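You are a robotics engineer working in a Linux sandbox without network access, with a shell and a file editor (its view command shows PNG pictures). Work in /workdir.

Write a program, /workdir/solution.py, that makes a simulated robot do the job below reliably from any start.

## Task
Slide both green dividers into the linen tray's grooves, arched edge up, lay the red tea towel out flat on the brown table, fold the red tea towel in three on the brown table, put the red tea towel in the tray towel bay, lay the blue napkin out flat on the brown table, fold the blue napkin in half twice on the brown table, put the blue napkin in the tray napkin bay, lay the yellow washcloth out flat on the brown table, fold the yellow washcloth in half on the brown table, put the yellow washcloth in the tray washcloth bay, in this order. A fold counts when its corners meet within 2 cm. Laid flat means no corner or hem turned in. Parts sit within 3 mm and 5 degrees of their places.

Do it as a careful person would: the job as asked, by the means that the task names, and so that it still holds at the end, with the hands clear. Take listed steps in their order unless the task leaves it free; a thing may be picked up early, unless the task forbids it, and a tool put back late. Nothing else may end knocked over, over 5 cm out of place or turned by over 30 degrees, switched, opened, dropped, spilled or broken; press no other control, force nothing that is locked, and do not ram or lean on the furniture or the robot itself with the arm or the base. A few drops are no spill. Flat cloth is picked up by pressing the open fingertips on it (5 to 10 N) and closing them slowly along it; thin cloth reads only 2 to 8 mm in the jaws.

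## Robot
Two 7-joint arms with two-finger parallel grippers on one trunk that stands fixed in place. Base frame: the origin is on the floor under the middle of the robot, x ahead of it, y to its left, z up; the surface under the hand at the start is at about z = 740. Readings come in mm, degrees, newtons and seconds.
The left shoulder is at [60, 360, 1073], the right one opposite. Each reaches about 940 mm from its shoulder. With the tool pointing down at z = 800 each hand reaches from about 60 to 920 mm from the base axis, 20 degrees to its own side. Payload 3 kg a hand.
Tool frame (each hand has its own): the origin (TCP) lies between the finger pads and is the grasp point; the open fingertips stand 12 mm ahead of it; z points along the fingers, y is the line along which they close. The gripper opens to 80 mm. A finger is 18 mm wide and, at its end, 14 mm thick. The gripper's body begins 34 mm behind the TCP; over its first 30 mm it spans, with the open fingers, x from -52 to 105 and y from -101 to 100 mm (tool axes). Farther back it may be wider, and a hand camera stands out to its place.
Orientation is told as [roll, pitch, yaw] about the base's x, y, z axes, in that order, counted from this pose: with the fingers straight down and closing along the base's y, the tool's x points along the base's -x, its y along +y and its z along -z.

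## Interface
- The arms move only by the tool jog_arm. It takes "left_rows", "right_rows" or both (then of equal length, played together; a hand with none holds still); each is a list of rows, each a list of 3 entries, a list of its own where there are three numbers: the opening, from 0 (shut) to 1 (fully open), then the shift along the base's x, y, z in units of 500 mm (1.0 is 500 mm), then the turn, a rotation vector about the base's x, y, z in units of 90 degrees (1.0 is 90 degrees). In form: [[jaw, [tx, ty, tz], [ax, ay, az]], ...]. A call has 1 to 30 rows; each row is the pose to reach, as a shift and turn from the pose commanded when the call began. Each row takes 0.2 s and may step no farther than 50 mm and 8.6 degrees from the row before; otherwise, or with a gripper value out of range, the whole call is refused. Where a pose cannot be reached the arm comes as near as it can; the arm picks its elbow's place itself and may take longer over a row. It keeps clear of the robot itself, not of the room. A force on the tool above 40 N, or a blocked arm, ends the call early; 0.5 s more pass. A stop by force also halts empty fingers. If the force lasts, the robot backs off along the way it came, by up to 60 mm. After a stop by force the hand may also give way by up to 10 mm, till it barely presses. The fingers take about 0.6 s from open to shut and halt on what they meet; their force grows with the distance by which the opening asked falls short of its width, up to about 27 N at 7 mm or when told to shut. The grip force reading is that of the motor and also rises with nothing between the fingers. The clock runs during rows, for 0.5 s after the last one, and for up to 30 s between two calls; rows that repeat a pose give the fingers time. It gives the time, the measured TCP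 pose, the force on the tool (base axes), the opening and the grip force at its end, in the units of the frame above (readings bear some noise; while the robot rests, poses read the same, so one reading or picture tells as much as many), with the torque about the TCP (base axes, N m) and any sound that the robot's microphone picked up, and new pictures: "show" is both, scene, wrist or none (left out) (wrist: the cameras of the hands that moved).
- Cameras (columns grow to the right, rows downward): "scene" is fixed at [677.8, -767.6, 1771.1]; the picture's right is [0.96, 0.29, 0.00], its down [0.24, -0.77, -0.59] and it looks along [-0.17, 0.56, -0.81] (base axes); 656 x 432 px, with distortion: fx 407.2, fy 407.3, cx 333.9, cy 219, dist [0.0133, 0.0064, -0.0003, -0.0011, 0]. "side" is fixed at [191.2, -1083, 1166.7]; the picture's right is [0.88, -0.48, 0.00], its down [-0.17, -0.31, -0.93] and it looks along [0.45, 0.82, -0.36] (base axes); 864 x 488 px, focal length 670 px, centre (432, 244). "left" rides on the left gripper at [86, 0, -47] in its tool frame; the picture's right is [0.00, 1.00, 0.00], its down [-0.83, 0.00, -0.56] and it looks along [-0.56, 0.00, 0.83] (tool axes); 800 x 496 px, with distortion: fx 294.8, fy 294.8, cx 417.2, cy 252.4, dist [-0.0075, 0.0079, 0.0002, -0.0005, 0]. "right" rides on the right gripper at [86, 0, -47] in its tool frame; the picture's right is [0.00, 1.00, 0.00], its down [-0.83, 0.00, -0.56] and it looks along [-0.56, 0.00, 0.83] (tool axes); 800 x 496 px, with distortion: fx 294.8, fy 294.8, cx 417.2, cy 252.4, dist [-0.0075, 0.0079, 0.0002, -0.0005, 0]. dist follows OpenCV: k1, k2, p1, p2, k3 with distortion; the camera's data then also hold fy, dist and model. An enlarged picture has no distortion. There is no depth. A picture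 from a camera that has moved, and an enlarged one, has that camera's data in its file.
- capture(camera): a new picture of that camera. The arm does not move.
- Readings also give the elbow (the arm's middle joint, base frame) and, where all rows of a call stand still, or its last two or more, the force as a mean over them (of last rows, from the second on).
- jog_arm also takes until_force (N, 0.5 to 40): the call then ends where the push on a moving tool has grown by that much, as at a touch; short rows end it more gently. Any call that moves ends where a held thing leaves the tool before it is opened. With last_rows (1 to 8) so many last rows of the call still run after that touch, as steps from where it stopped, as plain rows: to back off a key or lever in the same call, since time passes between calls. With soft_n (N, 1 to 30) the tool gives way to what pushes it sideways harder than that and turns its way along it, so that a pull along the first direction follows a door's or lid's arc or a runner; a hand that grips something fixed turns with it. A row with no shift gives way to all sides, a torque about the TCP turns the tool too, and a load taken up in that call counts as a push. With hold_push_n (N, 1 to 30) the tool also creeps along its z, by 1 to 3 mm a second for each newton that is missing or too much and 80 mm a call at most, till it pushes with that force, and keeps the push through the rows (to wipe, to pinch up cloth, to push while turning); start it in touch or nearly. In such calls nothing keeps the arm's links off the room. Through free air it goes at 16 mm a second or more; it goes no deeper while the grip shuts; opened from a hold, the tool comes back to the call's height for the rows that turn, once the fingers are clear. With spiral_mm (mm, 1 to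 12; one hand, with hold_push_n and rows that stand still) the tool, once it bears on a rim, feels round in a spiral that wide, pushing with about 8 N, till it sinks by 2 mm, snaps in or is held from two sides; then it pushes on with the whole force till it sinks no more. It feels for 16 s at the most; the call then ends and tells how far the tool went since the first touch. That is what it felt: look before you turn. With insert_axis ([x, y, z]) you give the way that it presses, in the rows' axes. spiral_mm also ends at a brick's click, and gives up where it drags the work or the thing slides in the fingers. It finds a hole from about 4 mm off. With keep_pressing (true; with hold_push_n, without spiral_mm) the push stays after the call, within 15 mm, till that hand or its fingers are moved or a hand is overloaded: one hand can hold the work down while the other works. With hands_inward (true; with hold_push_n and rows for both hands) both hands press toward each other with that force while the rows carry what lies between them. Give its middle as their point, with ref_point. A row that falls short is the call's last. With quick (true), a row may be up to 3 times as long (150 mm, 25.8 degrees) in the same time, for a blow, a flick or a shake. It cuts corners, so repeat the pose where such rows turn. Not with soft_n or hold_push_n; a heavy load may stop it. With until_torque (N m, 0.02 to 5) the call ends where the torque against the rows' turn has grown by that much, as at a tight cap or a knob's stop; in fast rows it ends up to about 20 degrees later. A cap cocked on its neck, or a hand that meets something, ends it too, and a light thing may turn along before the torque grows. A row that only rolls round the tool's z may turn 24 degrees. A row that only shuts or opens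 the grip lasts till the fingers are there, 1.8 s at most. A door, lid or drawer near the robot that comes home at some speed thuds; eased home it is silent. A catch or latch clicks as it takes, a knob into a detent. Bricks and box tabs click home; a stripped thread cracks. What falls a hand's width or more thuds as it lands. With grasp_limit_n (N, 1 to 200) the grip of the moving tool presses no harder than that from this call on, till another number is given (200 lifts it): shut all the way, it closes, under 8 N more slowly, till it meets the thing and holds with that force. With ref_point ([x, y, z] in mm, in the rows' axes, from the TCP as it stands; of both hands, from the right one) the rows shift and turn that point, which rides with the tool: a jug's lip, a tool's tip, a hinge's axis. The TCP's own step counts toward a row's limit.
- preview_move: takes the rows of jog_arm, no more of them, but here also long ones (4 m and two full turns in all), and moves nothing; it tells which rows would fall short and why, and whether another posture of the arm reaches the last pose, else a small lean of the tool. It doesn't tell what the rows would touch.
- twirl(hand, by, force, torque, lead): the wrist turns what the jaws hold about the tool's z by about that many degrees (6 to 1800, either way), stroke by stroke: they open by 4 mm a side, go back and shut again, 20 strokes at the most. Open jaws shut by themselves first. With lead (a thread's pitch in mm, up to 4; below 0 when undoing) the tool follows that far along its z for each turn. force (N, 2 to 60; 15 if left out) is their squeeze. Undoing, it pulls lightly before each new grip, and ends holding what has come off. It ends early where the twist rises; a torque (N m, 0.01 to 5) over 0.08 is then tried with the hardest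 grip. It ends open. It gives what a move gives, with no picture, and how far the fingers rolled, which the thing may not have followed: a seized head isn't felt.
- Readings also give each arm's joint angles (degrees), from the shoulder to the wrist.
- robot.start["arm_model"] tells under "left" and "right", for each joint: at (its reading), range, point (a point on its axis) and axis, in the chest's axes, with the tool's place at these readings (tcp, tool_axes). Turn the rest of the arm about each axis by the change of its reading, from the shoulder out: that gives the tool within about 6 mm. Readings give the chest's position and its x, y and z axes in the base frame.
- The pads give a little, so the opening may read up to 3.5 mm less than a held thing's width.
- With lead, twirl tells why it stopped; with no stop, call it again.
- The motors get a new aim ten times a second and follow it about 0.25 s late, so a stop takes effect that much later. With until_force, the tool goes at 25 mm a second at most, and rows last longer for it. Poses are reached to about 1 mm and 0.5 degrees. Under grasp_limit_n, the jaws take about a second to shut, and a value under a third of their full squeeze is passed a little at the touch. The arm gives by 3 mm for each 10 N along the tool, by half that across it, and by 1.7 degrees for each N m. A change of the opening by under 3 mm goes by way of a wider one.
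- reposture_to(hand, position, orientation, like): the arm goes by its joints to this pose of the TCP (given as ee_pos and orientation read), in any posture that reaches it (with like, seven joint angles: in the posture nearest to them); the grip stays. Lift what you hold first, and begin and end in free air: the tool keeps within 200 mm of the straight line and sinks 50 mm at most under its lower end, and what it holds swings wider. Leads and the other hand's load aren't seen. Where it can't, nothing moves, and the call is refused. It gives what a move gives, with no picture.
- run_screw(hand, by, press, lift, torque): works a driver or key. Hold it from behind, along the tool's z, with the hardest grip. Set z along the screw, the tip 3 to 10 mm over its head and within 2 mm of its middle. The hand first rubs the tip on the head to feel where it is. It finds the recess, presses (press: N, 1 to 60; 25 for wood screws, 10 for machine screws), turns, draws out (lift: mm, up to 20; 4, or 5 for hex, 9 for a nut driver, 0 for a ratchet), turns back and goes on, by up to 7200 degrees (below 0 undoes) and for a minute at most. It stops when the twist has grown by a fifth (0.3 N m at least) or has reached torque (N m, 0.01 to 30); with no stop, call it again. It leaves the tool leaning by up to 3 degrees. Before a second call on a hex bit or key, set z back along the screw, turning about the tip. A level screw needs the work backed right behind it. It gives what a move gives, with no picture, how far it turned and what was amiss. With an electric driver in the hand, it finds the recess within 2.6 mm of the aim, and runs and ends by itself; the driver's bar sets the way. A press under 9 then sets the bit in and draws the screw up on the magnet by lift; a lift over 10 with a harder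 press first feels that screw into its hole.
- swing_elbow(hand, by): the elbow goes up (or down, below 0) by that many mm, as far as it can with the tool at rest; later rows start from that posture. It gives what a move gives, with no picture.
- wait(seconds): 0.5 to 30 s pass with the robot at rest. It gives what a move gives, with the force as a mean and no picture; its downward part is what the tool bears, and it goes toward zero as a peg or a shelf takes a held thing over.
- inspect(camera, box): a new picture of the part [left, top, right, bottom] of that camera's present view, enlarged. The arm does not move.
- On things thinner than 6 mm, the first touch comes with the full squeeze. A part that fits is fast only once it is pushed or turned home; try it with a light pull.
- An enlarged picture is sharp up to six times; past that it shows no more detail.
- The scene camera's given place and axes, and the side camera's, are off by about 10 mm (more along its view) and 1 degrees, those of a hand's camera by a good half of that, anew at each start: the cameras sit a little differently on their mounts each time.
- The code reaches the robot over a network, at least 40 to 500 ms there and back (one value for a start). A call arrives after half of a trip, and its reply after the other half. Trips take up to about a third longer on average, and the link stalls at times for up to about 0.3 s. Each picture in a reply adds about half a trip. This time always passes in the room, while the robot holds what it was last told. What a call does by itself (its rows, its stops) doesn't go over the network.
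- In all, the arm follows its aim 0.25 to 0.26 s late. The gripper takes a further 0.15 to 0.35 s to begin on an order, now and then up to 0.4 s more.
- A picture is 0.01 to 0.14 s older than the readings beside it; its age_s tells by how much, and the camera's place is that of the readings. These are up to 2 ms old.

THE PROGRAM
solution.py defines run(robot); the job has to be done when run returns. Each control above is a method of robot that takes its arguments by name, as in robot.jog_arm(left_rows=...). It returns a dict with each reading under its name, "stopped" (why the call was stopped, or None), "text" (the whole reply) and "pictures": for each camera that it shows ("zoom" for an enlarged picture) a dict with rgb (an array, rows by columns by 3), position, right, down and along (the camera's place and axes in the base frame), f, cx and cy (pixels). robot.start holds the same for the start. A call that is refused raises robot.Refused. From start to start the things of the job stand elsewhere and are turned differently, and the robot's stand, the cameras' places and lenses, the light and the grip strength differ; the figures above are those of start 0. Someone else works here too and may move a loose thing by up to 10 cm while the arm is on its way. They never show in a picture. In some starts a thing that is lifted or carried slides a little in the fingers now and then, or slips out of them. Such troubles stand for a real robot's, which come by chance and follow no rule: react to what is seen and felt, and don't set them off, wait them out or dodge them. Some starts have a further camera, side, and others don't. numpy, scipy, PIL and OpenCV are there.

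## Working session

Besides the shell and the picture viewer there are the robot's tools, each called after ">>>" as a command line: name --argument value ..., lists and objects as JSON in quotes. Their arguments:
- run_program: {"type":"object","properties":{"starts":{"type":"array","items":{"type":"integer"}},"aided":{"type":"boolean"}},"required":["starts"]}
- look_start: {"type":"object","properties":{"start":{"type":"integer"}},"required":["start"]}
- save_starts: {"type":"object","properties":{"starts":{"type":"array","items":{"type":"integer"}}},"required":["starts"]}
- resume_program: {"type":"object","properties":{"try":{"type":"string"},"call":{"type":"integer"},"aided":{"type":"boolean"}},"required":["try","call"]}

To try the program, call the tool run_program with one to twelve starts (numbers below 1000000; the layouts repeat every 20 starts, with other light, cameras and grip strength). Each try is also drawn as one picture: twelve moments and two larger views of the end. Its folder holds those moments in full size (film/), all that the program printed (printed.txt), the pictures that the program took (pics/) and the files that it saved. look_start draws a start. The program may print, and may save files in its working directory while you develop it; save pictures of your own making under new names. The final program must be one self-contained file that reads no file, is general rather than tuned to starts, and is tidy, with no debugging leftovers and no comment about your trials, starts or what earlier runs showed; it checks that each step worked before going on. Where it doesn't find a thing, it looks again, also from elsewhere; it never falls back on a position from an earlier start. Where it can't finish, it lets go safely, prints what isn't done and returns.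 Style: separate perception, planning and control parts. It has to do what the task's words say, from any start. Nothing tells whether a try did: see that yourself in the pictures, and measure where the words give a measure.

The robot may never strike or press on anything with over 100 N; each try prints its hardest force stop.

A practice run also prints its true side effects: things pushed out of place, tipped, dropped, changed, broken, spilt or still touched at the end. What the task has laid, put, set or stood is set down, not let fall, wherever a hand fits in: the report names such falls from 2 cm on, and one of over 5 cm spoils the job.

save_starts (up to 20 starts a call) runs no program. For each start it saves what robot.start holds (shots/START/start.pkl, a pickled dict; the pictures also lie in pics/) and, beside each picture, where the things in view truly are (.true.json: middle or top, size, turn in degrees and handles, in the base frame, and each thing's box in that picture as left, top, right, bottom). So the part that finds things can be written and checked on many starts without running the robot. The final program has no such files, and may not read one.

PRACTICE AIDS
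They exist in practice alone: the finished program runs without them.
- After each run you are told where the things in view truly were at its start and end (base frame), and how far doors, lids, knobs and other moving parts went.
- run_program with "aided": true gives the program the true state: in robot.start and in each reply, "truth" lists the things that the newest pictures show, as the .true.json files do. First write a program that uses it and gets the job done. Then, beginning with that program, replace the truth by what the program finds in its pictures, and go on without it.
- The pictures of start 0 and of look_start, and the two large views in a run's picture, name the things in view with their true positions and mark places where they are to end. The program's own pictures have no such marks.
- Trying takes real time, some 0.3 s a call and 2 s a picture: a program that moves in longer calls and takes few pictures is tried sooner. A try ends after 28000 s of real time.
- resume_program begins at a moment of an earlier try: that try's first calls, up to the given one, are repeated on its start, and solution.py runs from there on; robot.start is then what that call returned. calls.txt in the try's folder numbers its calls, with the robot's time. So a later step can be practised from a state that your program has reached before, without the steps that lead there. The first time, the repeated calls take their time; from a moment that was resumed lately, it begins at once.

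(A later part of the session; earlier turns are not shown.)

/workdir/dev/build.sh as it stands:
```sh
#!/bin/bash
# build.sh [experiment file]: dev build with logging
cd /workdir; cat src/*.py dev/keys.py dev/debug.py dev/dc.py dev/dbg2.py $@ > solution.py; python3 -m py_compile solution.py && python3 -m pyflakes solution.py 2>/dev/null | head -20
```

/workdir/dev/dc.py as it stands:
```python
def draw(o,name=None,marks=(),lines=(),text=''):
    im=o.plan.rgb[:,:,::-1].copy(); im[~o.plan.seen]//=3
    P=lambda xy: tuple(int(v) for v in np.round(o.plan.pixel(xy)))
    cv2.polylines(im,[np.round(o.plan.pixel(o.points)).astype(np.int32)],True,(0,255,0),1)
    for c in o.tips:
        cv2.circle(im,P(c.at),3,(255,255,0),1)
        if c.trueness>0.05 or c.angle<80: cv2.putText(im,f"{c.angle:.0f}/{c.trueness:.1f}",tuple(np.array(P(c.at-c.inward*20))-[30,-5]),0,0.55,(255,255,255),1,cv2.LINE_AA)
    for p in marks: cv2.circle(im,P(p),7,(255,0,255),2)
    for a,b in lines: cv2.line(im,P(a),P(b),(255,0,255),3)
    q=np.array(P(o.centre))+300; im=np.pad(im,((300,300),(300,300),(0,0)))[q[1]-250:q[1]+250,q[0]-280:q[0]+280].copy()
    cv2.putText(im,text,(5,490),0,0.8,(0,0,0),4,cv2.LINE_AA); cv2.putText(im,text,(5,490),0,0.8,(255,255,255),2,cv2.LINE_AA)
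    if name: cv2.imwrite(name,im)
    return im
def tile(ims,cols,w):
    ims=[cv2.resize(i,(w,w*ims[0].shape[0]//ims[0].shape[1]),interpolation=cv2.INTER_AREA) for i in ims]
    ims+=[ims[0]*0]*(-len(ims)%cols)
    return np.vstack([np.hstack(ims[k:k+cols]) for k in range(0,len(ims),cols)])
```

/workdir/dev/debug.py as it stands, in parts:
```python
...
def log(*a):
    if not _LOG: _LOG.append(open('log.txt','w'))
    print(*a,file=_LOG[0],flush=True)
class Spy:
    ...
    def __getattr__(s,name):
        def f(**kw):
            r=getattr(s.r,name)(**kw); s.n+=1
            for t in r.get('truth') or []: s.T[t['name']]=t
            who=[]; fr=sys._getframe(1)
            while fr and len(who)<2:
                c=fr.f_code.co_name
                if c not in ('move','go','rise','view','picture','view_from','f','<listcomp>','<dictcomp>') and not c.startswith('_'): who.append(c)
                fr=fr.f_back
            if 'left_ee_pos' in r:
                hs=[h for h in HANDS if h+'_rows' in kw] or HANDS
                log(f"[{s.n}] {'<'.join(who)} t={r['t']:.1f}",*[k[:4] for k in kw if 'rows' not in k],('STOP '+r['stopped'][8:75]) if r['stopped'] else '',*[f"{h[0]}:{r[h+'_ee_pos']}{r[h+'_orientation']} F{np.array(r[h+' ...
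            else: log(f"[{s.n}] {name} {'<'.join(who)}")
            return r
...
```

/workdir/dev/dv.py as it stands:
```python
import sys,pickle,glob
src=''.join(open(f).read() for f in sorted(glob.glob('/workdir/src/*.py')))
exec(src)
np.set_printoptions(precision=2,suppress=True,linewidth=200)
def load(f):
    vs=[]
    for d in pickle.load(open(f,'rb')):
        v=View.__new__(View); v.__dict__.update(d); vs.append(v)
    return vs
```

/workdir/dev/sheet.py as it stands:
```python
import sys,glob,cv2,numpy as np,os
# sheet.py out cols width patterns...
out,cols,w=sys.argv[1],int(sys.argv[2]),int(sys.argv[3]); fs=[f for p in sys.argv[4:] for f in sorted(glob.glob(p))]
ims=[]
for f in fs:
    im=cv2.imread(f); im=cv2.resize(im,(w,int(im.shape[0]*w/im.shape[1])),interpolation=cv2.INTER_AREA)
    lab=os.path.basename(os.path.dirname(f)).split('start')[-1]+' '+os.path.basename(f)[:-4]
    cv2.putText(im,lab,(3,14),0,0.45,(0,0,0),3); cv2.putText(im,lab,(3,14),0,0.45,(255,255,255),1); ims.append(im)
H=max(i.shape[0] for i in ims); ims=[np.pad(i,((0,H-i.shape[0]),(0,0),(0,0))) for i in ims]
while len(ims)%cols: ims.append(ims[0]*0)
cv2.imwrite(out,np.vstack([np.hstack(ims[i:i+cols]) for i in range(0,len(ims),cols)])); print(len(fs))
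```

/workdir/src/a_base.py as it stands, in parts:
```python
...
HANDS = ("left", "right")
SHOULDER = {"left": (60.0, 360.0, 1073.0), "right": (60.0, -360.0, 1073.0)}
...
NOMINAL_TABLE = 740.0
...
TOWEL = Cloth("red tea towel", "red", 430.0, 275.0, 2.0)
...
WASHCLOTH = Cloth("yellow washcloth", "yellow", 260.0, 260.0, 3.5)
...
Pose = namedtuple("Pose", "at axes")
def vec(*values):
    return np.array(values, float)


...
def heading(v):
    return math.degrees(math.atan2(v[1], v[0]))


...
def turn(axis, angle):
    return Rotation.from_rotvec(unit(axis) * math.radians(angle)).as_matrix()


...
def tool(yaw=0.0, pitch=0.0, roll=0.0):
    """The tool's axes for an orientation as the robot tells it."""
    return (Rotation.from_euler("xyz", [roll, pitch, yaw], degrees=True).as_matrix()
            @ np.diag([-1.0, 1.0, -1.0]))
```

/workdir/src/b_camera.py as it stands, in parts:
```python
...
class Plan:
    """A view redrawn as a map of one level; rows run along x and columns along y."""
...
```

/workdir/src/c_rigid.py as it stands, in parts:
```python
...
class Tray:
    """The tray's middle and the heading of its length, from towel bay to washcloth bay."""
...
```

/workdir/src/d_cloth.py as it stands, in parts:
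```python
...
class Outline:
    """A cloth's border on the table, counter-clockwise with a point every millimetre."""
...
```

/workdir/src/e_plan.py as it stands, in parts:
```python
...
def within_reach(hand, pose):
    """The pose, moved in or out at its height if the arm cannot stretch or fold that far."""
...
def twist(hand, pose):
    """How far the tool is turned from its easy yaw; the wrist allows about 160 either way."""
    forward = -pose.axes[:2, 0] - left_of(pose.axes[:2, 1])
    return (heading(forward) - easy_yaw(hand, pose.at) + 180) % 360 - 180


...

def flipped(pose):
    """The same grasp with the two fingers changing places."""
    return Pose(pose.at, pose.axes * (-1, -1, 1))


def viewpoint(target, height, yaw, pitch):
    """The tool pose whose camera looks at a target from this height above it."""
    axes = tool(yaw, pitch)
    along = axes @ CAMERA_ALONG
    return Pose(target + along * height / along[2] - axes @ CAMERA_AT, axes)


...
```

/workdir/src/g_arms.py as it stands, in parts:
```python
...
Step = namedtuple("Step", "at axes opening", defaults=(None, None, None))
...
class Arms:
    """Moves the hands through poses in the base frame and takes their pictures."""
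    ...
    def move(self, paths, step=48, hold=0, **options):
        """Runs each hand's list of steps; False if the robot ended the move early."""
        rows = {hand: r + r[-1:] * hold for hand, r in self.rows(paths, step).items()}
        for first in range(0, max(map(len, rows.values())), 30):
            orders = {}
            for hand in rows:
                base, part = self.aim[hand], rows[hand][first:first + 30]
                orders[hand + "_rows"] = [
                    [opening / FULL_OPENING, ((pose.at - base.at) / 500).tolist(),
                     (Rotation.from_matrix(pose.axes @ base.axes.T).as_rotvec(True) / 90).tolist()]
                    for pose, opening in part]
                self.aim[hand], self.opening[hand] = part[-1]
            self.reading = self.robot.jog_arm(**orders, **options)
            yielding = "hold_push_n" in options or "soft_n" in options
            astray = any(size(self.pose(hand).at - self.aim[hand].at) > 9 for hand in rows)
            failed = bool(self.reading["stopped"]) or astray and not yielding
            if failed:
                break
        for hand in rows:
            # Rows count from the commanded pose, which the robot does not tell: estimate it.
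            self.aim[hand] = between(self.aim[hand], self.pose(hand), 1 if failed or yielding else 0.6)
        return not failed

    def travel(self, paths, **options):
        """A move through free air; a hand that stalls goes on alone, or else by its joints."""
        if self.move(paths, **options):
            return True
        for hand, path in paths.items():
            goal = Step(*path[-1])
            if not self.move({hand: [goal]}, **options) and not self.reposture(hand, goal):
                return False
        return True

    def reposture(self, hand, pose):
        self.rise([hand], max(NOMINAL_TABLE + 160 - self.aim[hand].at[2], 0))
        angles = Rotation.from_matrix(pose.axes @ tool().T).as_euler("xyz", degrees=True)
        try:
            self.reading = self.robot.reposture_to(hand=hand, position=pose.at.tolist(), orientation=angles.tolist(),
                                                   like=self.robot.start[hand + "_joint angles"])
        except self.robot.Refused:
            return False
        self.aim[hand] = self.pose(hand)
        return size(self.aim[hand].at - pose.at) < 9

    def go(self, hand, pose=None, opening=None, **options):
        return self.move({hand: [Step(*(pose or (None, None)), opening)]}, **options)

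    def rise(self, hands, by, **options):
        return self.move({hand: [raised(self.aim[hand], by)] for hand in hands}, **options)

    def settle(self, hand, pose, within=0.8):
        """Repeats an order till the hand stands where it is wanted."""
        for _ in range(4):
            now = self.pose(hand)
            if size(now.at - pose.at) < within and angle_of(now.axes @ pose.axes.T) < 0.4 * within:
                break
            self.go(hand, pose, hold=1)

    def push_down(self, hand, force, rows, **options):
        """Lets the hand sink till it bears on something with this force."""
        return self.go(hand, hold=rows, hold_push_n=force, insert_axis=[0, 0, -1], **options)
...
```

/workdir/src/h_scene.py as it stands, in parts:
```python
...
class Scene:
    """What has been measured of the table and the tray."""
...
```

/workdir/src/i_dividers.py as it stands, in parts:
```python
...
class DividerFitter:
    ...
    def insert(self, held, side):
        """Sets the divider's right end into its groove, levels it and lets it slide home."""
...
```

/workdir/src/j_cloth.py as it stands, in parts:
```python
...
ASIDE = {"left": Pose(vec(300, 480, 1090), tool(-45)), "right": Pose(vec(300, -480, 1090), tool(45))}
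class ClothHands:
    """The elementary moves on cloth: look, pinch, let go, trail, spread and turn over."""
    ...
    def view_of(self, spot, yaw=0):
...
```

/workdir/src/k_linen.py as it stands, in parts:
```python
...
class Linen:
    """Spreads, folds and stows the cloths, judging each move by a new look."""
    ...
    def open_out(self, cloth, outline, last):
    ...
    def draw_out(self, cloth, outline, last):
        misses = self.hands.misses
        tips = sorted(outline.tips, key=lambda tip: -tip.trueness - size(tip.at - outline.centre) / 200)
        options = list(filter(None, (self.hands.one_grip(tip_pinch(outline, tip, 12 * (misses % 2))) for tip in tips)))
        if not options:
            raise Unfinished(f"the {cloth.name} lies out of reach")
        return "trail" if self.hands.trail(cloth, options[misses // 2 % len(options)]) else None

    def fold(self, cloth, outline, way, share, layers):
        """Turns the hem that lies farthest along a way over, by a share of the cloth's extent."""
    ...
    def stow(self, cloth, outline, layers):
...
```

View /workdir/v/a.png

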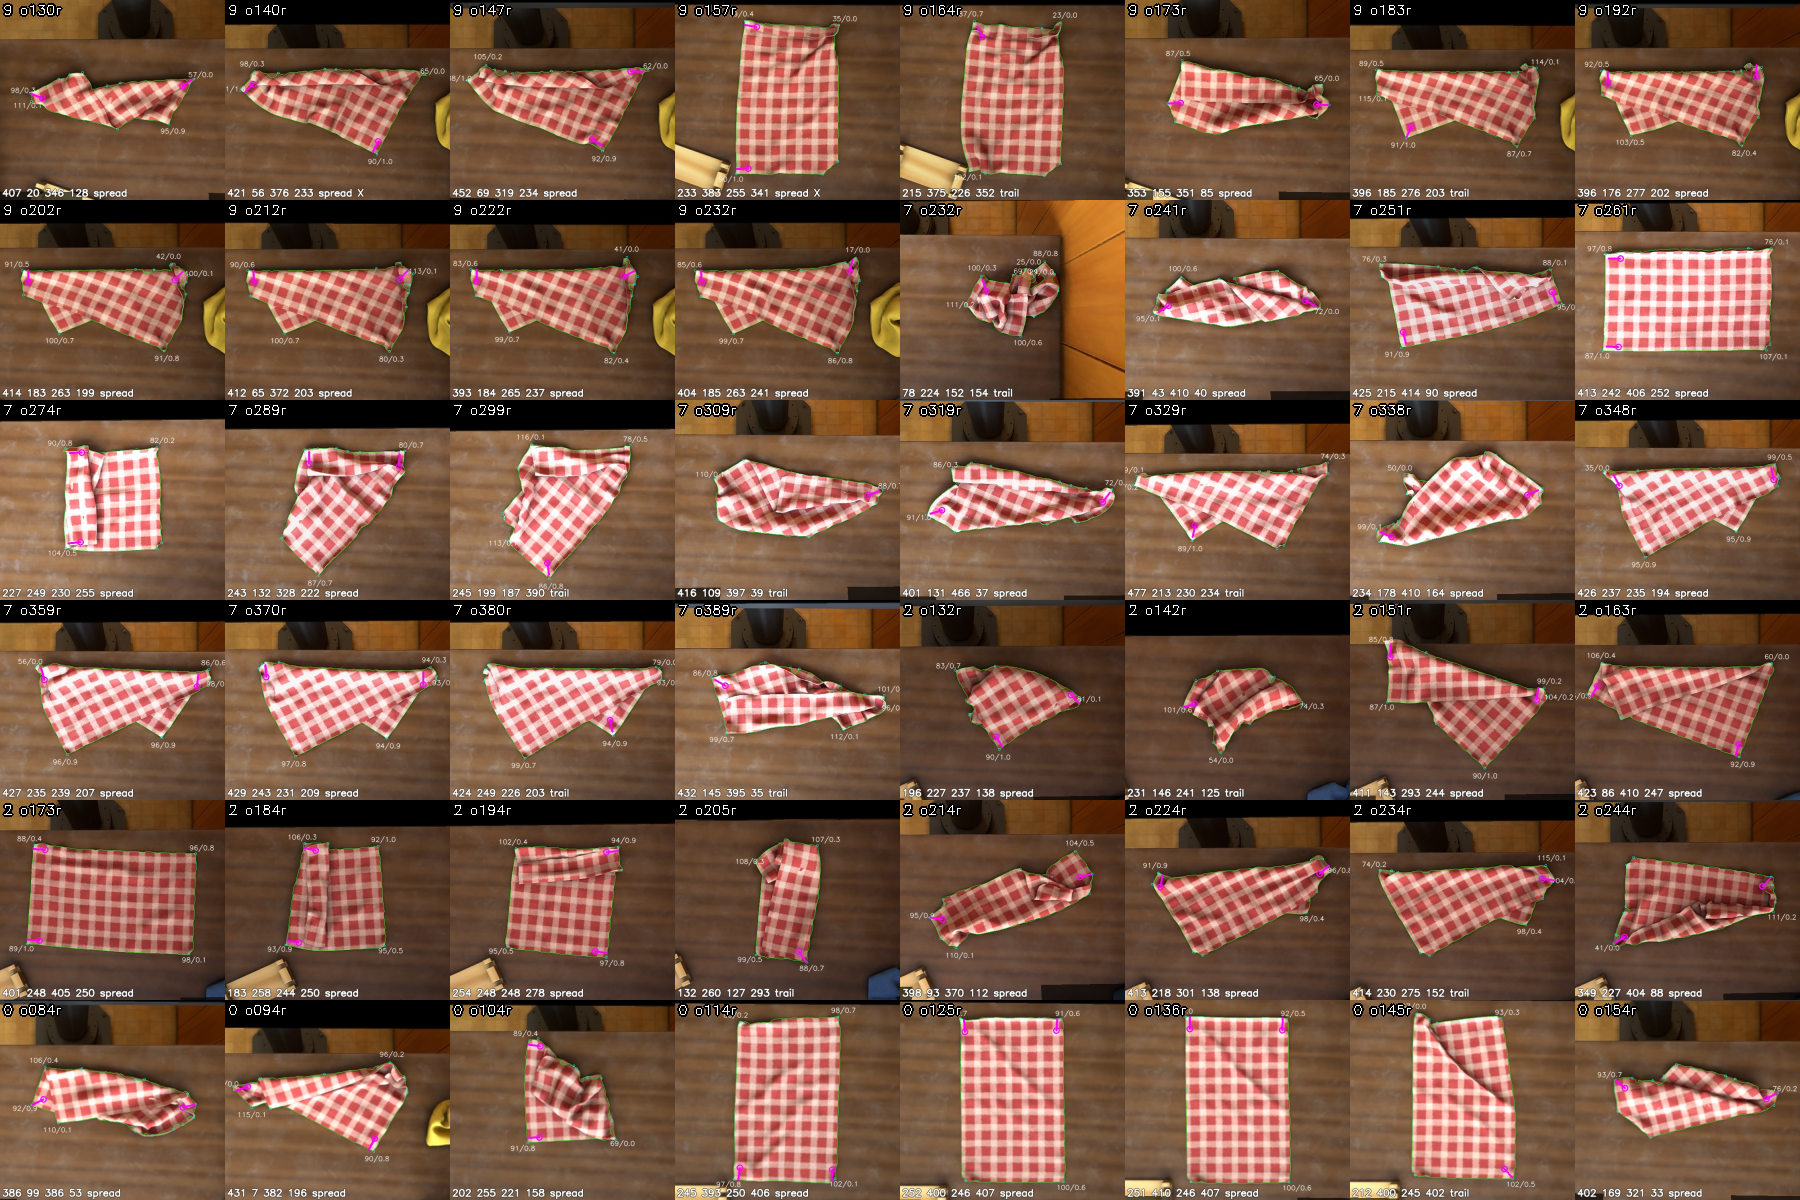

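View /workdir/v/b.png

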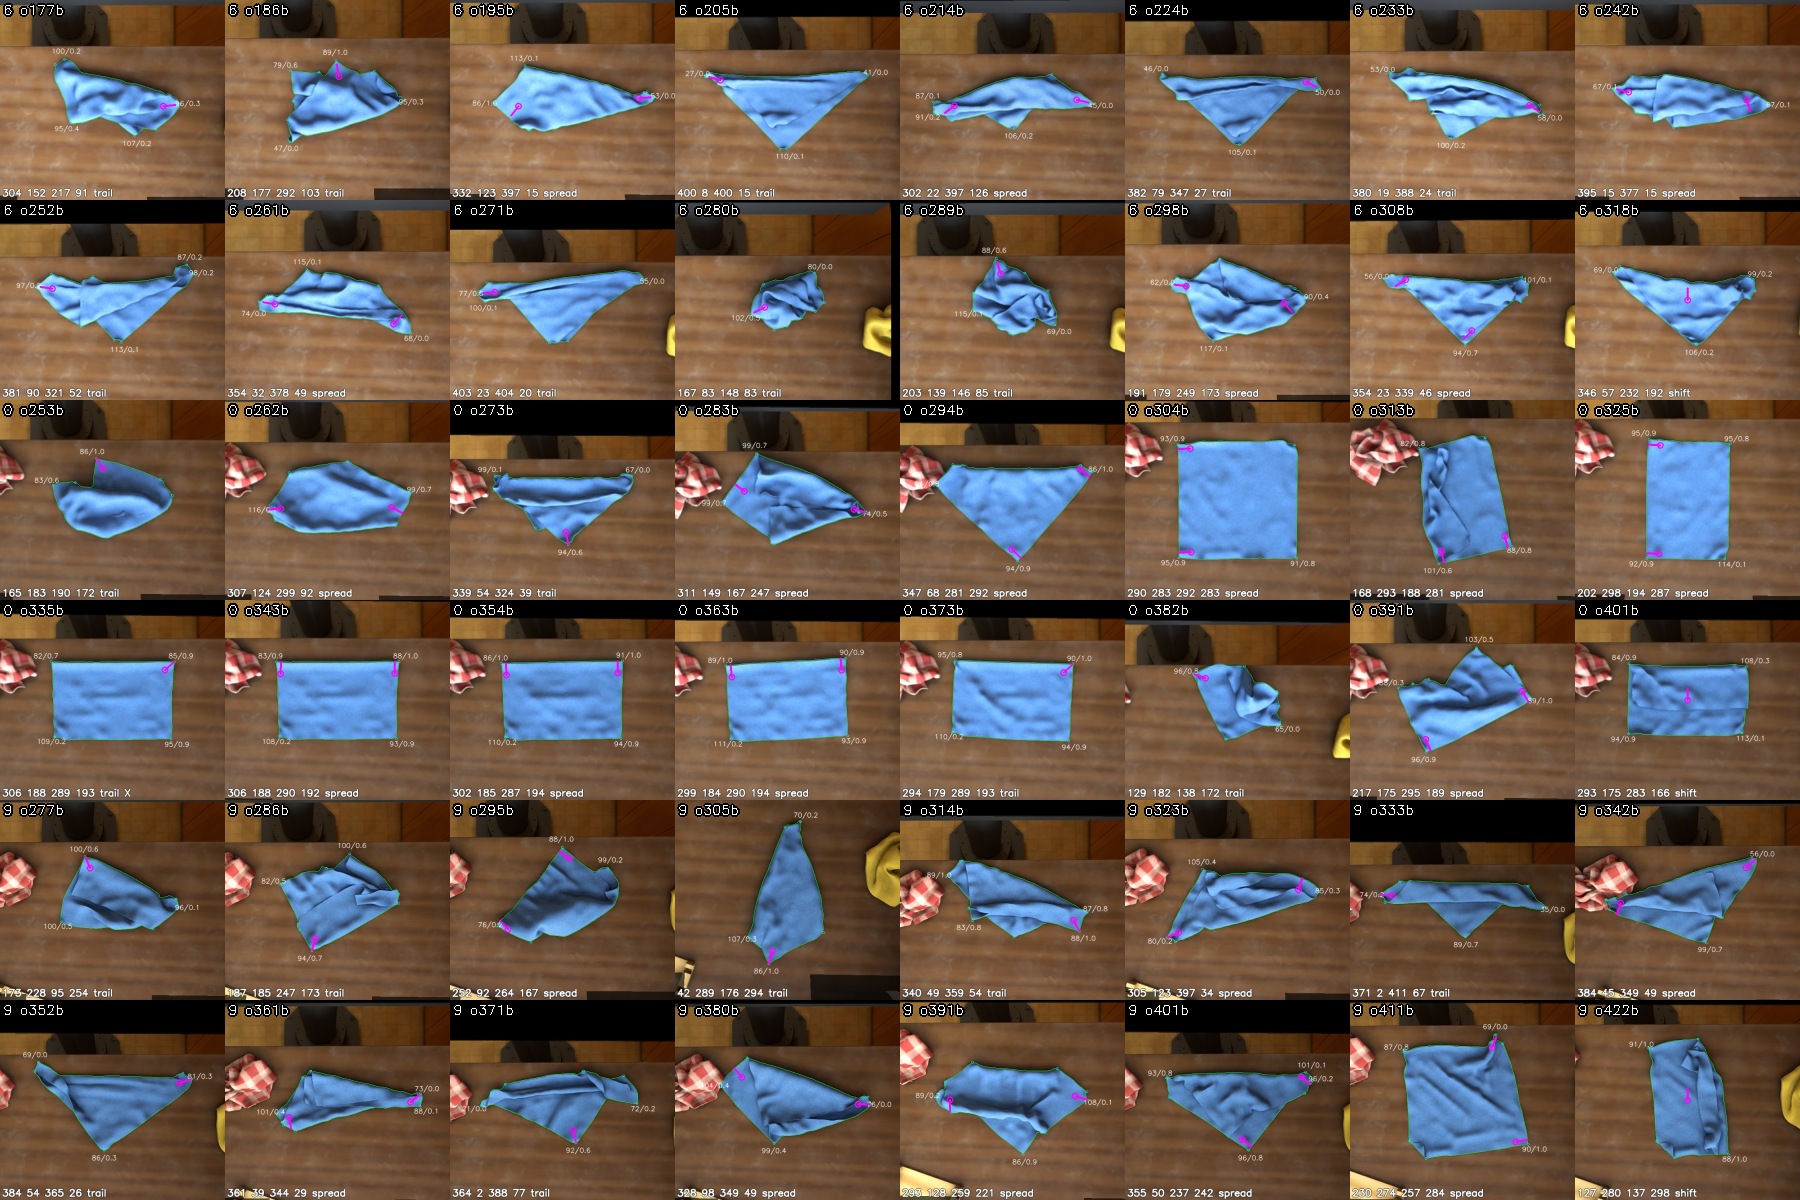

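```bash
cd /workdir && f(){ grep -h -A$3 "^\[$2\]" runs/010_start$1/log.txt | sed -E 's/F\[[^]]*\]//g; s/out of reach, approached as far as the arm can/OOR /; s/\(1 is at the shoulder\)//; s/the commanded//' | cut -c1-250; echo; }; f 7 264 3; f 2 178 1; f 0 307 1; f 1 120 1; f 1 125 2; f 0 208 2; f 0 336 1; f 8 109 2; f 8 120 1; f 5 134 0; f 7 209 0;  f 4 227 0; f 5 166 2; f 5 181 1; f 3 125 0; f 3 322 0; grep -h "stopped" runs/010_start0/calls.txt | head -3
```

```text
[264] pinch<spread t=813.6 hold inse  l:[364.4,9.7,754.4][0.1,-0.2,-0.1]  w1.3 r:[585.8,6.6,753.8][-0.1,0.3,178.2]  w2.2
   PINCH spread True [1.3, 2.2]
[265] carry<spread t=815.8  l:[382.5,17.4,1019.0][0.8,0.1,-2.2]  w1.3 r:[596.2,3.9,1031.2][-2.0,-0.4,173.2]  w2.2 left hand OOR row 8 (row 8: the arm would meet the other arm; short by 20.0 mm and 3.0 degrees)
[266] carry<spread t=817.4  l:[383.1,20.5,831.4][0.8,0.1,-2.2]  w1.3 r:[596.5,4.8,832.5][-2.1,-0.3,173.2]  w2.2

[178] pinch<spread t=483.2 hold inse  l:[350.0,-8.0,753.7][0.2,-0.2,-4.1]  w2.0 r:[575.6,-21.0,753.8][0.0,0.1,176.0]  w2.2
   PINCH spread True [2.0, 2.2]

[307] pinch<spread t=950.3 hold inse  l:[364.0,-2.3,753.6][-0.3,-0.2,2.2]  w2.1 r:[622.5,0.5,753.4][-0.2,0.3,-177.2]  w1.6
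   PINCH spread True [2.1, 1.6]

[120] pinch<spread t=330.1 hold inse  l:[372.7,3.2,753.4][0.0,0.1,0.0]  w1.8 r:[641.4,16.5,753.5][-0.2,0.3,-176.7]  w2.0
   PINCH spread True [1.8, 2.0]

[125] travel<work t=338.9  l:[418.0,0.3,941.0][1.2,1.4,-24.5]  w79.7 r:[625.5,28.6,942.3][-1.0,0.0,153.0]  w80.1 left hand OOR row 1 (row 1: the arm would meet the other arm; short by 21.0 mm and 2.0 degrees) right hand out of reach, approached as fa
[126] travel<work t=339.6  l:[418.0,0.3,941.0][1.1,1.4,-24.5]  w79.7 left hand OOR row 1 (row 1: the arm would meet the other arm; short by 40.0 mm and 5.0 degrees)
[127] reposture<travel t=340.4  l:[418.0,0.3,941.0][1.1,1.4,-24.5]  w79.7

[208] pinch<spread t=632.5 hold inse STOP in row 9 (left hand): the arm was blocked (forearm on the other arm l:[469.8,304.8,753.8][-0.2,-0.1,-26.2]  w29.8 r:[368.1,-77.1,755.1][0.3,0.1,14.6]  w30.0
[209] pinch<spread t=633.6 hold inse STOP in row 2 (right hand): the arm was blocked (forearm on the other ar l:[468.8,305.9,754.8][-0.2,-0.1,-25.8]  w24.4 r:[367.9,-76.2,755.5][0.4,0.1,14.3]  w24.6
[210] pinch<spread t=634.7 hold inse STOP in row 2 (right hand): the arm was blocked (forearm on the other ar l:[468.6,306.2,754.9][-0.1,-0.2,-25.3]  w18.4 r:[367.8,-76.1,755.6][0.4,0.1,14.1]  w18.2

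[336] travel<work t=1043.0 STOP in row 17 (left hand): the arm was blocked (forearm on something ou l:[382.8,248.5,904.5][-3.6,0.8,-126.4]  w40.1
[337] travel<work t=1044.9 STOP in row 2 (left hand): the arm was blocked (forearm on something out l:[368.7,256.1,889.9][-3.6,-0.8,-134.5]  w40.1

[109] travel<work t=293.8 STOP in row 7 (left hand): the arm was blocked (forearm on something out l:[426.4,277.1,1130.9][0.9,12.0,-21.9]  w79.8 r:[353.5,-259.3,987.5][-0.4,0.7,22.6]  w48.1
[110] travel<work t=295.6  r:[402.0,-30.6,881.4][-0.2,0.2,-0.9]  w48.1
[111] travel<work t=297.6 STOP in row 2 (left hand): the arm was blocked (forearm on something out l:[420.1,285.9,1127.6][1.2,11.7,-23.4]  w79.8

[120] carry<lay_in t=325.1  r:[816.5,-581.2,1011.2][-1.8,-5.4,0.0]  w8.0 right hand OOR row 6 (row 6: joint 1 at its end ; short by 15.0 mm and 1.0 degrees)
[121] carry<lay_in t=326.5  r:[816.5,-582.1,829.4][-1.9,-5.4,0.1]  w8.0

[134] carry<lay_in t=372.5  r:[814.5,-592.3,1010.2][-2.6,-6.1,0.2]  w4.0 right hand OOR row 7 (row 7: joint 1 at its end ; short by 24.0 mm and 1.0 degrees)

[209] carry<lay_in t=652.8  r:[817.5,-569.6,1000.6][-1.4,-3.7,0.0]  w7.8 right hand OOR row 5 (row 5: joint 1 at its end ; short by 21.0 mm and 1.0 degrees)

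[227] pinch<trail t=692.8 hold inse STOP in row 6 (left hand): the force on the tool passed its limit at 40  l:[319.8,514.5,753.8][-0.2,0.1,43.4]  w35.2

[166] travel<work t=453.9 STOP in row 21 (left hand): the arm was blocked (forearm on something ou l:[443.4,328.1,896.2][-0.3,1.1,-160.1]  w39.6 r:[383.0,-50.0,893.4][0.2,-0.4,149.2]  w39.8
[167] travel<work t=456.6 STOP in row 1 (left hand): the arm was blocked (forearm on something out l:[438.8,333.1,888.2][-1.1,0.5,-164.4]  w39.6
[168] reposture<travel t=457.5  l:[438.7,332.8,900.0][-1.1,0.6,-164.4]  w39.6

[181] travel<work t=503.1 STOP in row 21 (left hand): the arm was blocked (forearm on something ou l:[445.8,335.1,886.9][-0.2,0.2,-170.6]  w39.9 r:[386.8,-35.0,881.9][0.4,-0.1,158.3]  w39.9
[182] travel<work t=503.9  l:[444.8,333.9,882.8][-0.2,0.2,-171.7]  w39.9

[125] carry<spread t=369.6 STOP in row 9 (left hand): the arm was blocked (forearm on something out l:[364.8,237.2,992.2][0.4,0.5,-89.2]  w1.9 r:[364.3,17.9,996.6][-0.3,-0.3,106.7]  w2.2

[322] pinch<trail t=1009.2 STOP in row 6 (left hand): the arm was blocked (forearm on something out l:[539.2,456.8,771.1][-0.1,0.1,-99.6]  w40.2
```

```bash
cd /workdir && python3 - <<'EOF'
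import re,glob,os
out=[]
for s in range(12):
    L=open(f'/workdir/runs/010_start{s}/log.txt').read().split('\n'); n=None; col=''
    for l in L:
        m=re.match(r'\[(\d+)\]',l)
        if m: n=int(m[1]); last=l
        if 'LOOK' in l: col=l.split()[1][0]
        if re.search('PINCH (turn_over|lay_in)',l):
            for f in sorted(glob.glob(f'/workdir/runs/010_start{s}/f{n:03d}_pinch_*.jpg'))[:1]:
                z=re.search(r'[lr]:\[[-\d.]+,[-\d.]+,([\d.]+)\]',last)[1]
                out.append((col,l.split()[1][0],s,f,l.split('[')[1].split(',')[0].strip(']'),z))
import cv2,numpy as np
ims=[]
for c,k,s,f,w,z in sorted(out):
    im=cv2.imread(f)[70:,70:330].copy(); cv2.putText(im,f'{s} {k} w{w} z{z}',(3,16),0,0.55,(255,255,255),2); ims.append(im)
ims+= [ims[0]*0]*(-len(ims)%7)
cv2.imwrite('v/a.png',np.vstack([np.hstack(ims[k:k+7]) for k in range(0,len(ims),7)]))
EOF
```

```text
(no output)
```

View /workdir/v/a.png

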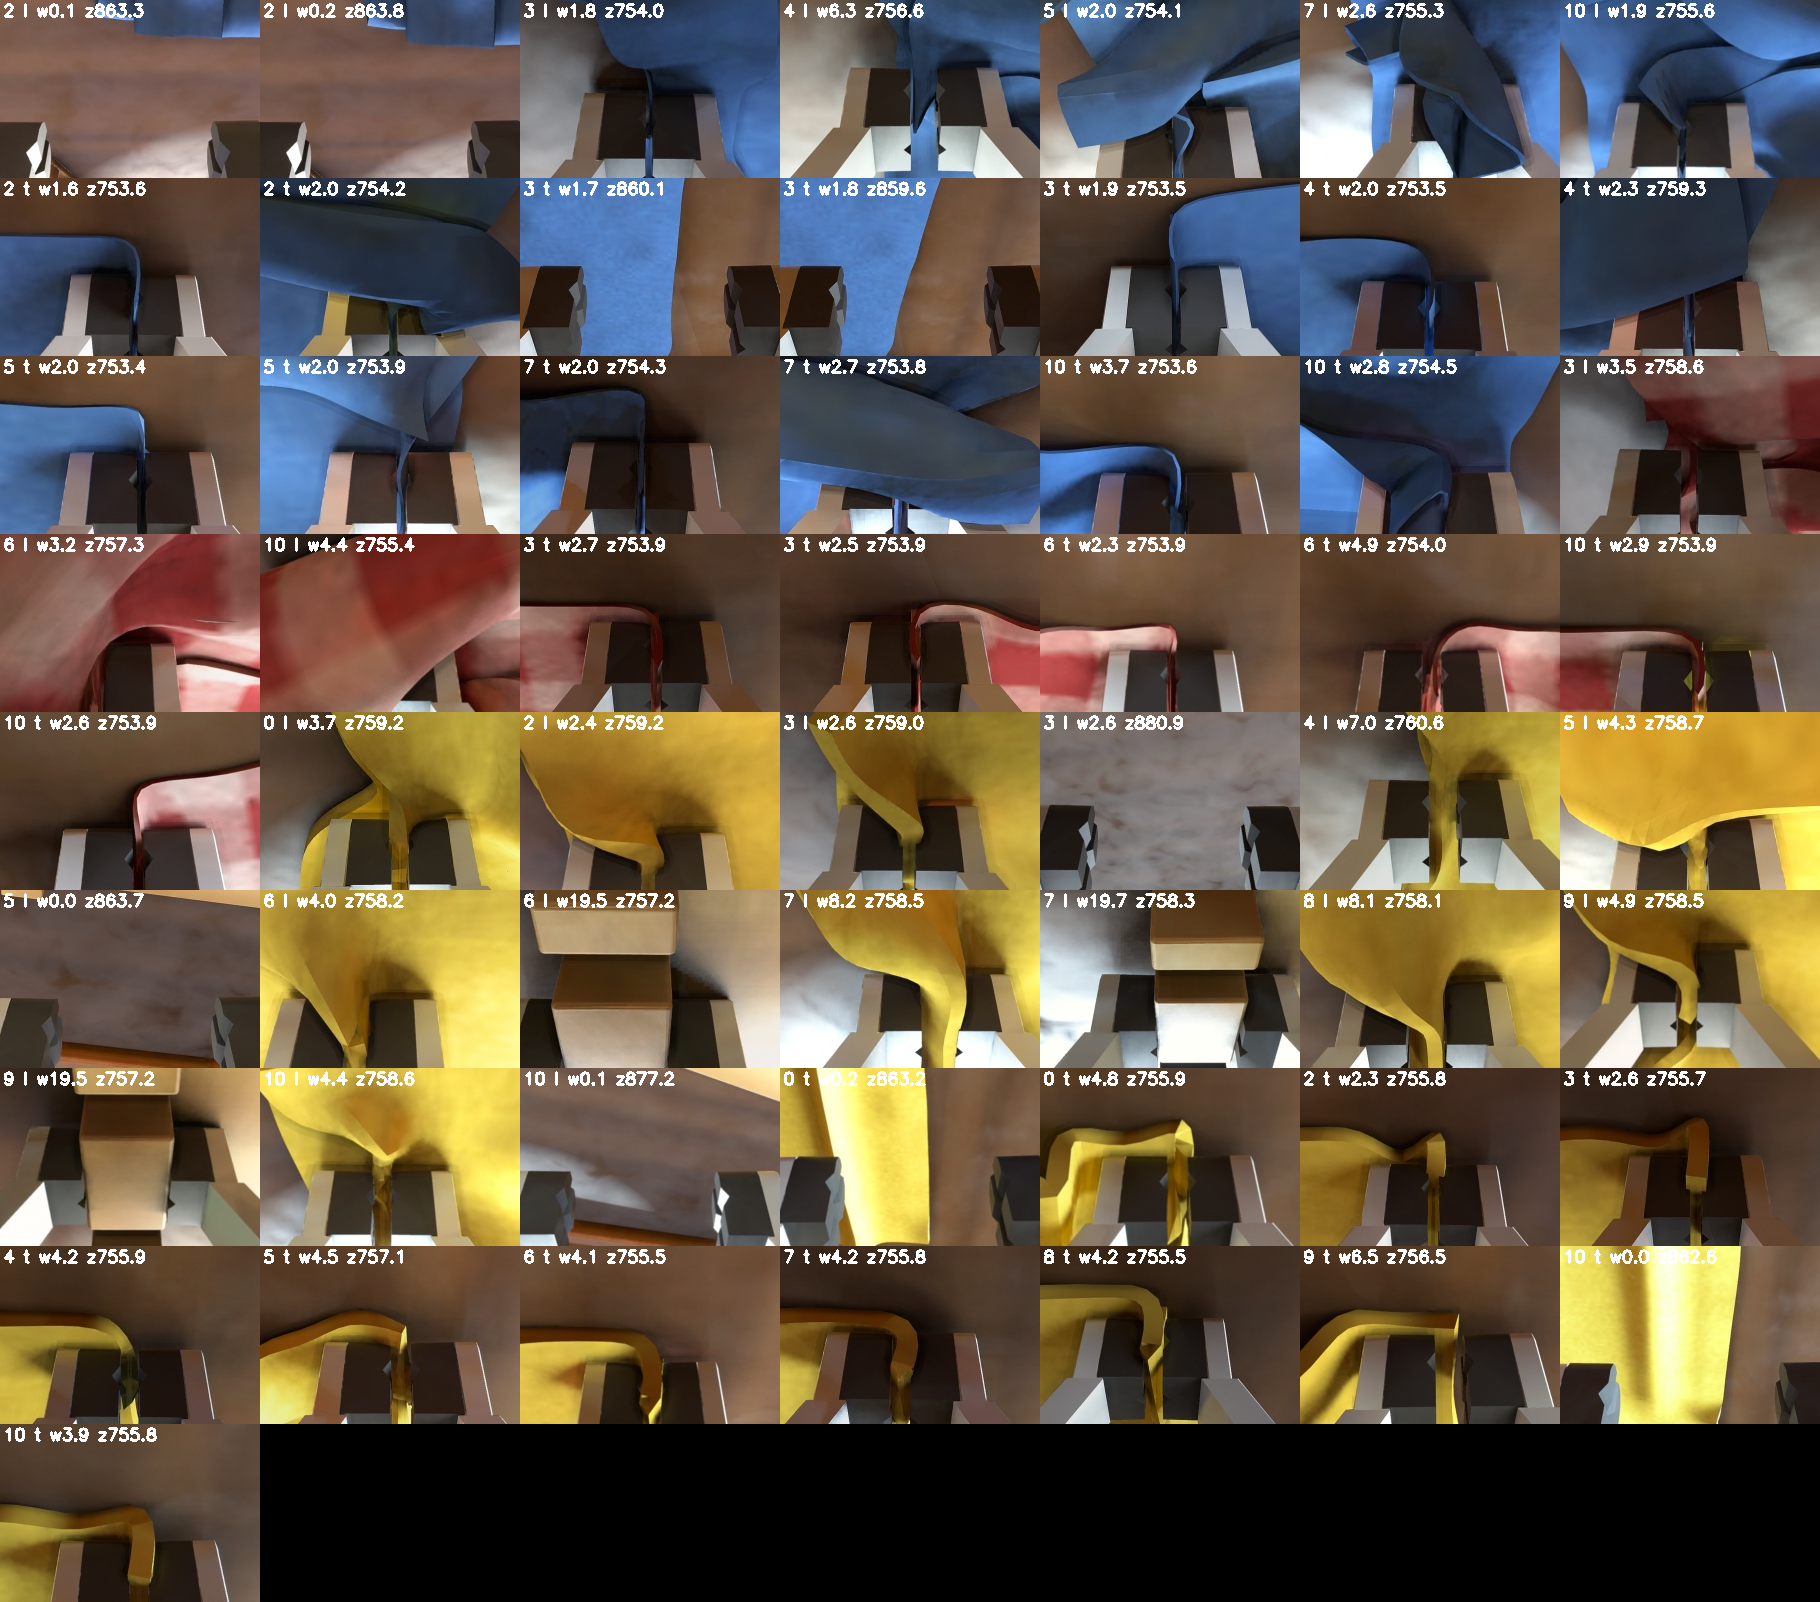

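```bash
cd /workdir && sed -n '165,168p' runs/010_start5/calls.txt | cut -c1-300; ls runs/010_start5/film runs/010_start5/pics | head -24 | tr '\n' ' '; python3 dev/sheet.py v/a.png 4 440 $(ls runs/010_start5/film/* | sed -n '4,11p') $(ls runs/010_start1/film/* | sed -n '9,12p')
```

```text
165 441.2 s jog_arm
166 442.4 s jog_arm
167 443.9 s jog_arm
168 448.3 s jog_arm
runs/010_start5/film: 00_0s.png 01_48s.png 02_75s.png 03_117s.png 04_189s.png 05_241s.png 06_342s.png 07_429s.png 08_617s.png 09_856s.png 10_952s.png 11_1116s.png  runs/010_start5/pics: 000_left.json 000_left.png 000_right.json 000_right.png 000_scene.json 000_scene.png 000_side.json 000_side.png 001_left.json 12
```

View /workdir/v/a.png

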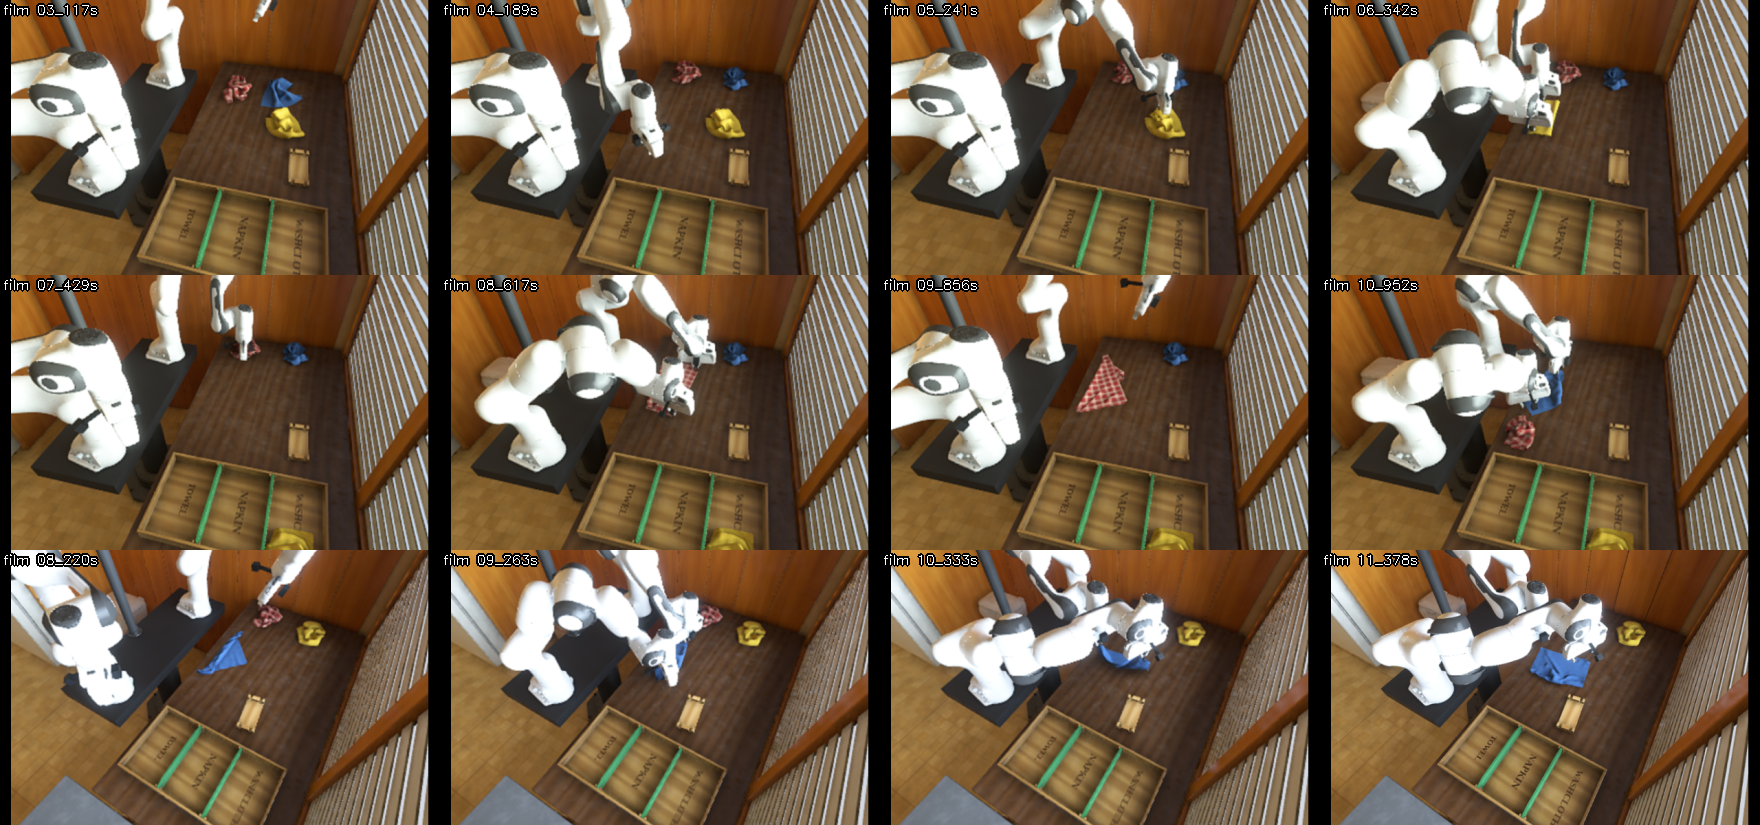

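```bash
cd /workdir && python3 - <<'EOF'
def sub(f,a,b,n=1):
    s=open(f).read(); assert s.count(a)>=1,(f,a); open(f,'w').write(s.replace(a,b) if n==0 else s.replace(a,b,n))
sub('src/e_plan.py','''def flipped(pose):''','''def upright_posture(model, chest, hand, pose):
    """The joint angles that give this tool pose with the elbow straight up."""
    def miss(free):
        at, axes = vec(*model["tcp"]), np.transpose(model["tool_axes"])
        changes = np.insert(free, 2, 0) - model["at"]
        for point, axis, change in reversed(list(zip(model["point"], model["axis"], changes))):
            rotation = turn(axis, change)
            at, axes = point + rotation @ (at - point), rotation @ axes
        return np.r_[chest + at - pose.at, 200 * Rotation.from_matrix(axes @ pose.axes.T).as_rotvec()]

    bearing = heading(pose.at - SHOULDER[hand]) * model["axis"][0][2]
    guess = vec(bearing, 0, 110, 0, 70, -45 + twist(hand, pose) * model["axis"][6][2])
    return np.insert(least_squares(miss, guess).x, 2, 0)


def flipped(pose):''')
s=open('src/g_arms.py').read()
a=s.index('    def travel('); b=s.index('    def go(self')
s=s[:a]+'''    def travel(self, paths, **options):
        """A move through free air, with upright elbows; a hand that stalls goes on by its joints."""
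        self.straighten(paths)
        if not self.move(paths, **options):
            for hand, path in paths.items():
                goal = Step(*path[-1])
                self.rise([hand], max(NOMINAL_TABLE + 130 - self.aim[hand].at[2], 0))
                self.reposture(hand, within_reach(hand, Pose(goal.at, goal.axes)))
            if not self.move({hand: path[-1:] for hand, path in paths.items()}, **options):
                return False
        self.straighten(paths)
        return True

    def posture(self, hand, pose):
        start = self.robot.start
        return upright_posture(start["arm_model"][hand], vec(*start["chest position"]), hand, pose)

    def straighten(self, hands):
        """Brings the elbows of raised hands back up where they have wandered."""
        for hand in hands:
            pose = self.aim[hand]
            if pose.at[2] > NOMINAL_TABLE + 115 and abs(
                    self.posture(hand, pose) - self.reading[hand + "_joint angles"]).max() > self.DRIFT:
                self.reposture(hand, pose)

    DRIFT = 25

    def reposture(self, hand, pose):
        angles = Rotation.from_matrix(pose.axes @ tool().T).as_euler("xyz", degrees=True)
        try:
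            self.reading = self.robot.reposture_to(hand=hand, position=pose.at.tolist(), orientation=angles.tolist(),
                                                   like=self.posture(hand, pose).tolist())
        except self.robot.Refused:
            return
        self.aim[hand] = self.pose(hand)

'''+s[b:]
open('src/g_arms.py','w').write(s)
sub('dev/debug.py','''F{np.array(r[h+'_contact_force'])} w{r[h+'_gripper_width']}"''','''F{np.array(r[h+'_contact_force'])} w{r[h+'_gripper_width']} J{[round(a) for a in r[h+'_joint angles']]} E{[round(a) for a in r[h+'_elbow']]}"''')
sub('dev/debug.py','''r=getattr(s.r,name)(**kw); s.n+=1''','''try: r=getattr(s.r,name)(**kw); s.n+=1
            except s.Refused as e: log('   REFUSED',name,str(e)[:200]); raise''')
sub('dev/debug.py',"r['stopped'][8:75]","r['stopped'][8:100]")
EOF
cat > dev/x4.py <<'EOF'
def rect(x0,x1,y0,y1):
    p=Plan.__new__(Plan); p.origin=vec(100,-300); p.cell=1.; st=np.arange(860.); p.xy=p.origin+np.stack(np.meshgrid(st,st,indexing='ij'),-1); p.seen=np.ones((860,860),bool); p.rgb=np.zeros((860,860,3),np.uint8)
    return Outline(p,(p.xy[...,0]>x0)&(p.xy[...,0]<x1)&(p.xy[...,1]>y0)&(p.xy[...,1]<y1))
def EXP(robot,key):
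    arms=Arms(robot); sc=Scene(arms); sc.table_z,sc.near_x,sc.wall_y,sc.rest_y,sc.tray=820,300,628,-30,Tray((625,-480),0)
    Arms.DRIFT=[999,25][key%2]
    L=Linen.__new__(Linen); L.arms,L.scene,L.z=arms,sc,820; H=L.hands=ClothHands(arms,sc); y=-10
    H.holding=lambda h:True; H.SWEEP,H.STEPWISE=1,0; arms.view=lambda *a:None
    mv=arms.move
    def move(paths,**k):
        if 'hold_push_n' in k: return True
        return mv(paths,**k)
    arms.move=move
    if key==0:
        for rows in ([[1,[0,0,-0.1],[0,0,0]],[1,[0.1,0,-0.1],[0,0,0.5]]],[[1,[0,0,-0.1],[0,0,0]],[1,[-0.1,-0.8,-0.1],[0,0,0]],[1,[1.1,0,-0.1],[0,0,0]]]):
            r=robot.r.preview_move(left_rows=rows,right_rows=[[1,[0,0,0],[0,0,0]]]*len(rows)); log({k:v for k,v in r.items() if k!='pictures'})
    for _ in range(2):
      for f in (lambda:L.draw_out(TOWEL,rect(400,520,250,400),None),lambda:L.open_out(TOWEL,rect(342,600,y,y+415),'hem'),lambda:L.fold(TOWEL,rect(342,760,y,y+260),vec(1,0),.655,1),
              lambda:L.fold(TOWEL,rect(342,627,y,y+260),vec(-1,0),1,1.5),lambda:L.stow(WASHCLOTH,rect(342,472,y,y+260),2)):
        H.view_of(vec(500,130)); f()
EOF
dev/build.sh dev/x4.py; python3 - <<'EOF'
exec(open('/workdir/dev/dv.py').read())
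s=pickle.load(open('/workdir/shots/0/start.pkl','rb'))
import time
for h in HANDS:
    for p in (Pose(vec(*s[h+'_ee_pos']),tool()),ASIDE[h],Pose(vec(380,0,800),tool(-150 if h=='left' else 170)),viewpoint(vec(600,100,740),500,0,24)):
        t=time.time(); print(h,upright_posture(s['arm_model'][h],vec(*s['chest position']),h,p).round(),round(twist(h,p)),round(time.time()-t,3))
    print(s[h+'_joint angles'])
EOF
```

```text
left [ 15.  -4.   0. 121.  -0.  63.  15.] 60 0.029
left [-27. -55.   0. 161.  -0.  74. -72.] -27 0.029
left [  48.   20.    0.  140.   -0.   20. -102.] -57 0.033
left [ 23.  18.   0.  79.  10. 105.  24.] 72 0.029
[7.3, -3.6, 7.2, 120.5, 0.5, 63.1, 14.3]
right [ 21.  -6.   0. 131.   0.  55.  21.] -66 0.021
right [-27. -55.   0. 161.   0.  74. -72.] 27 0.029
right [  48.   20.    0.  140.    0.   20. -122.] 77 0.031
right [ 37.  51.   0.  27.  17. 119.  43.] -87 0.072
[15.6, -6.0, 5.4, 131.2, 0.7, 54.7, 20.5]
```

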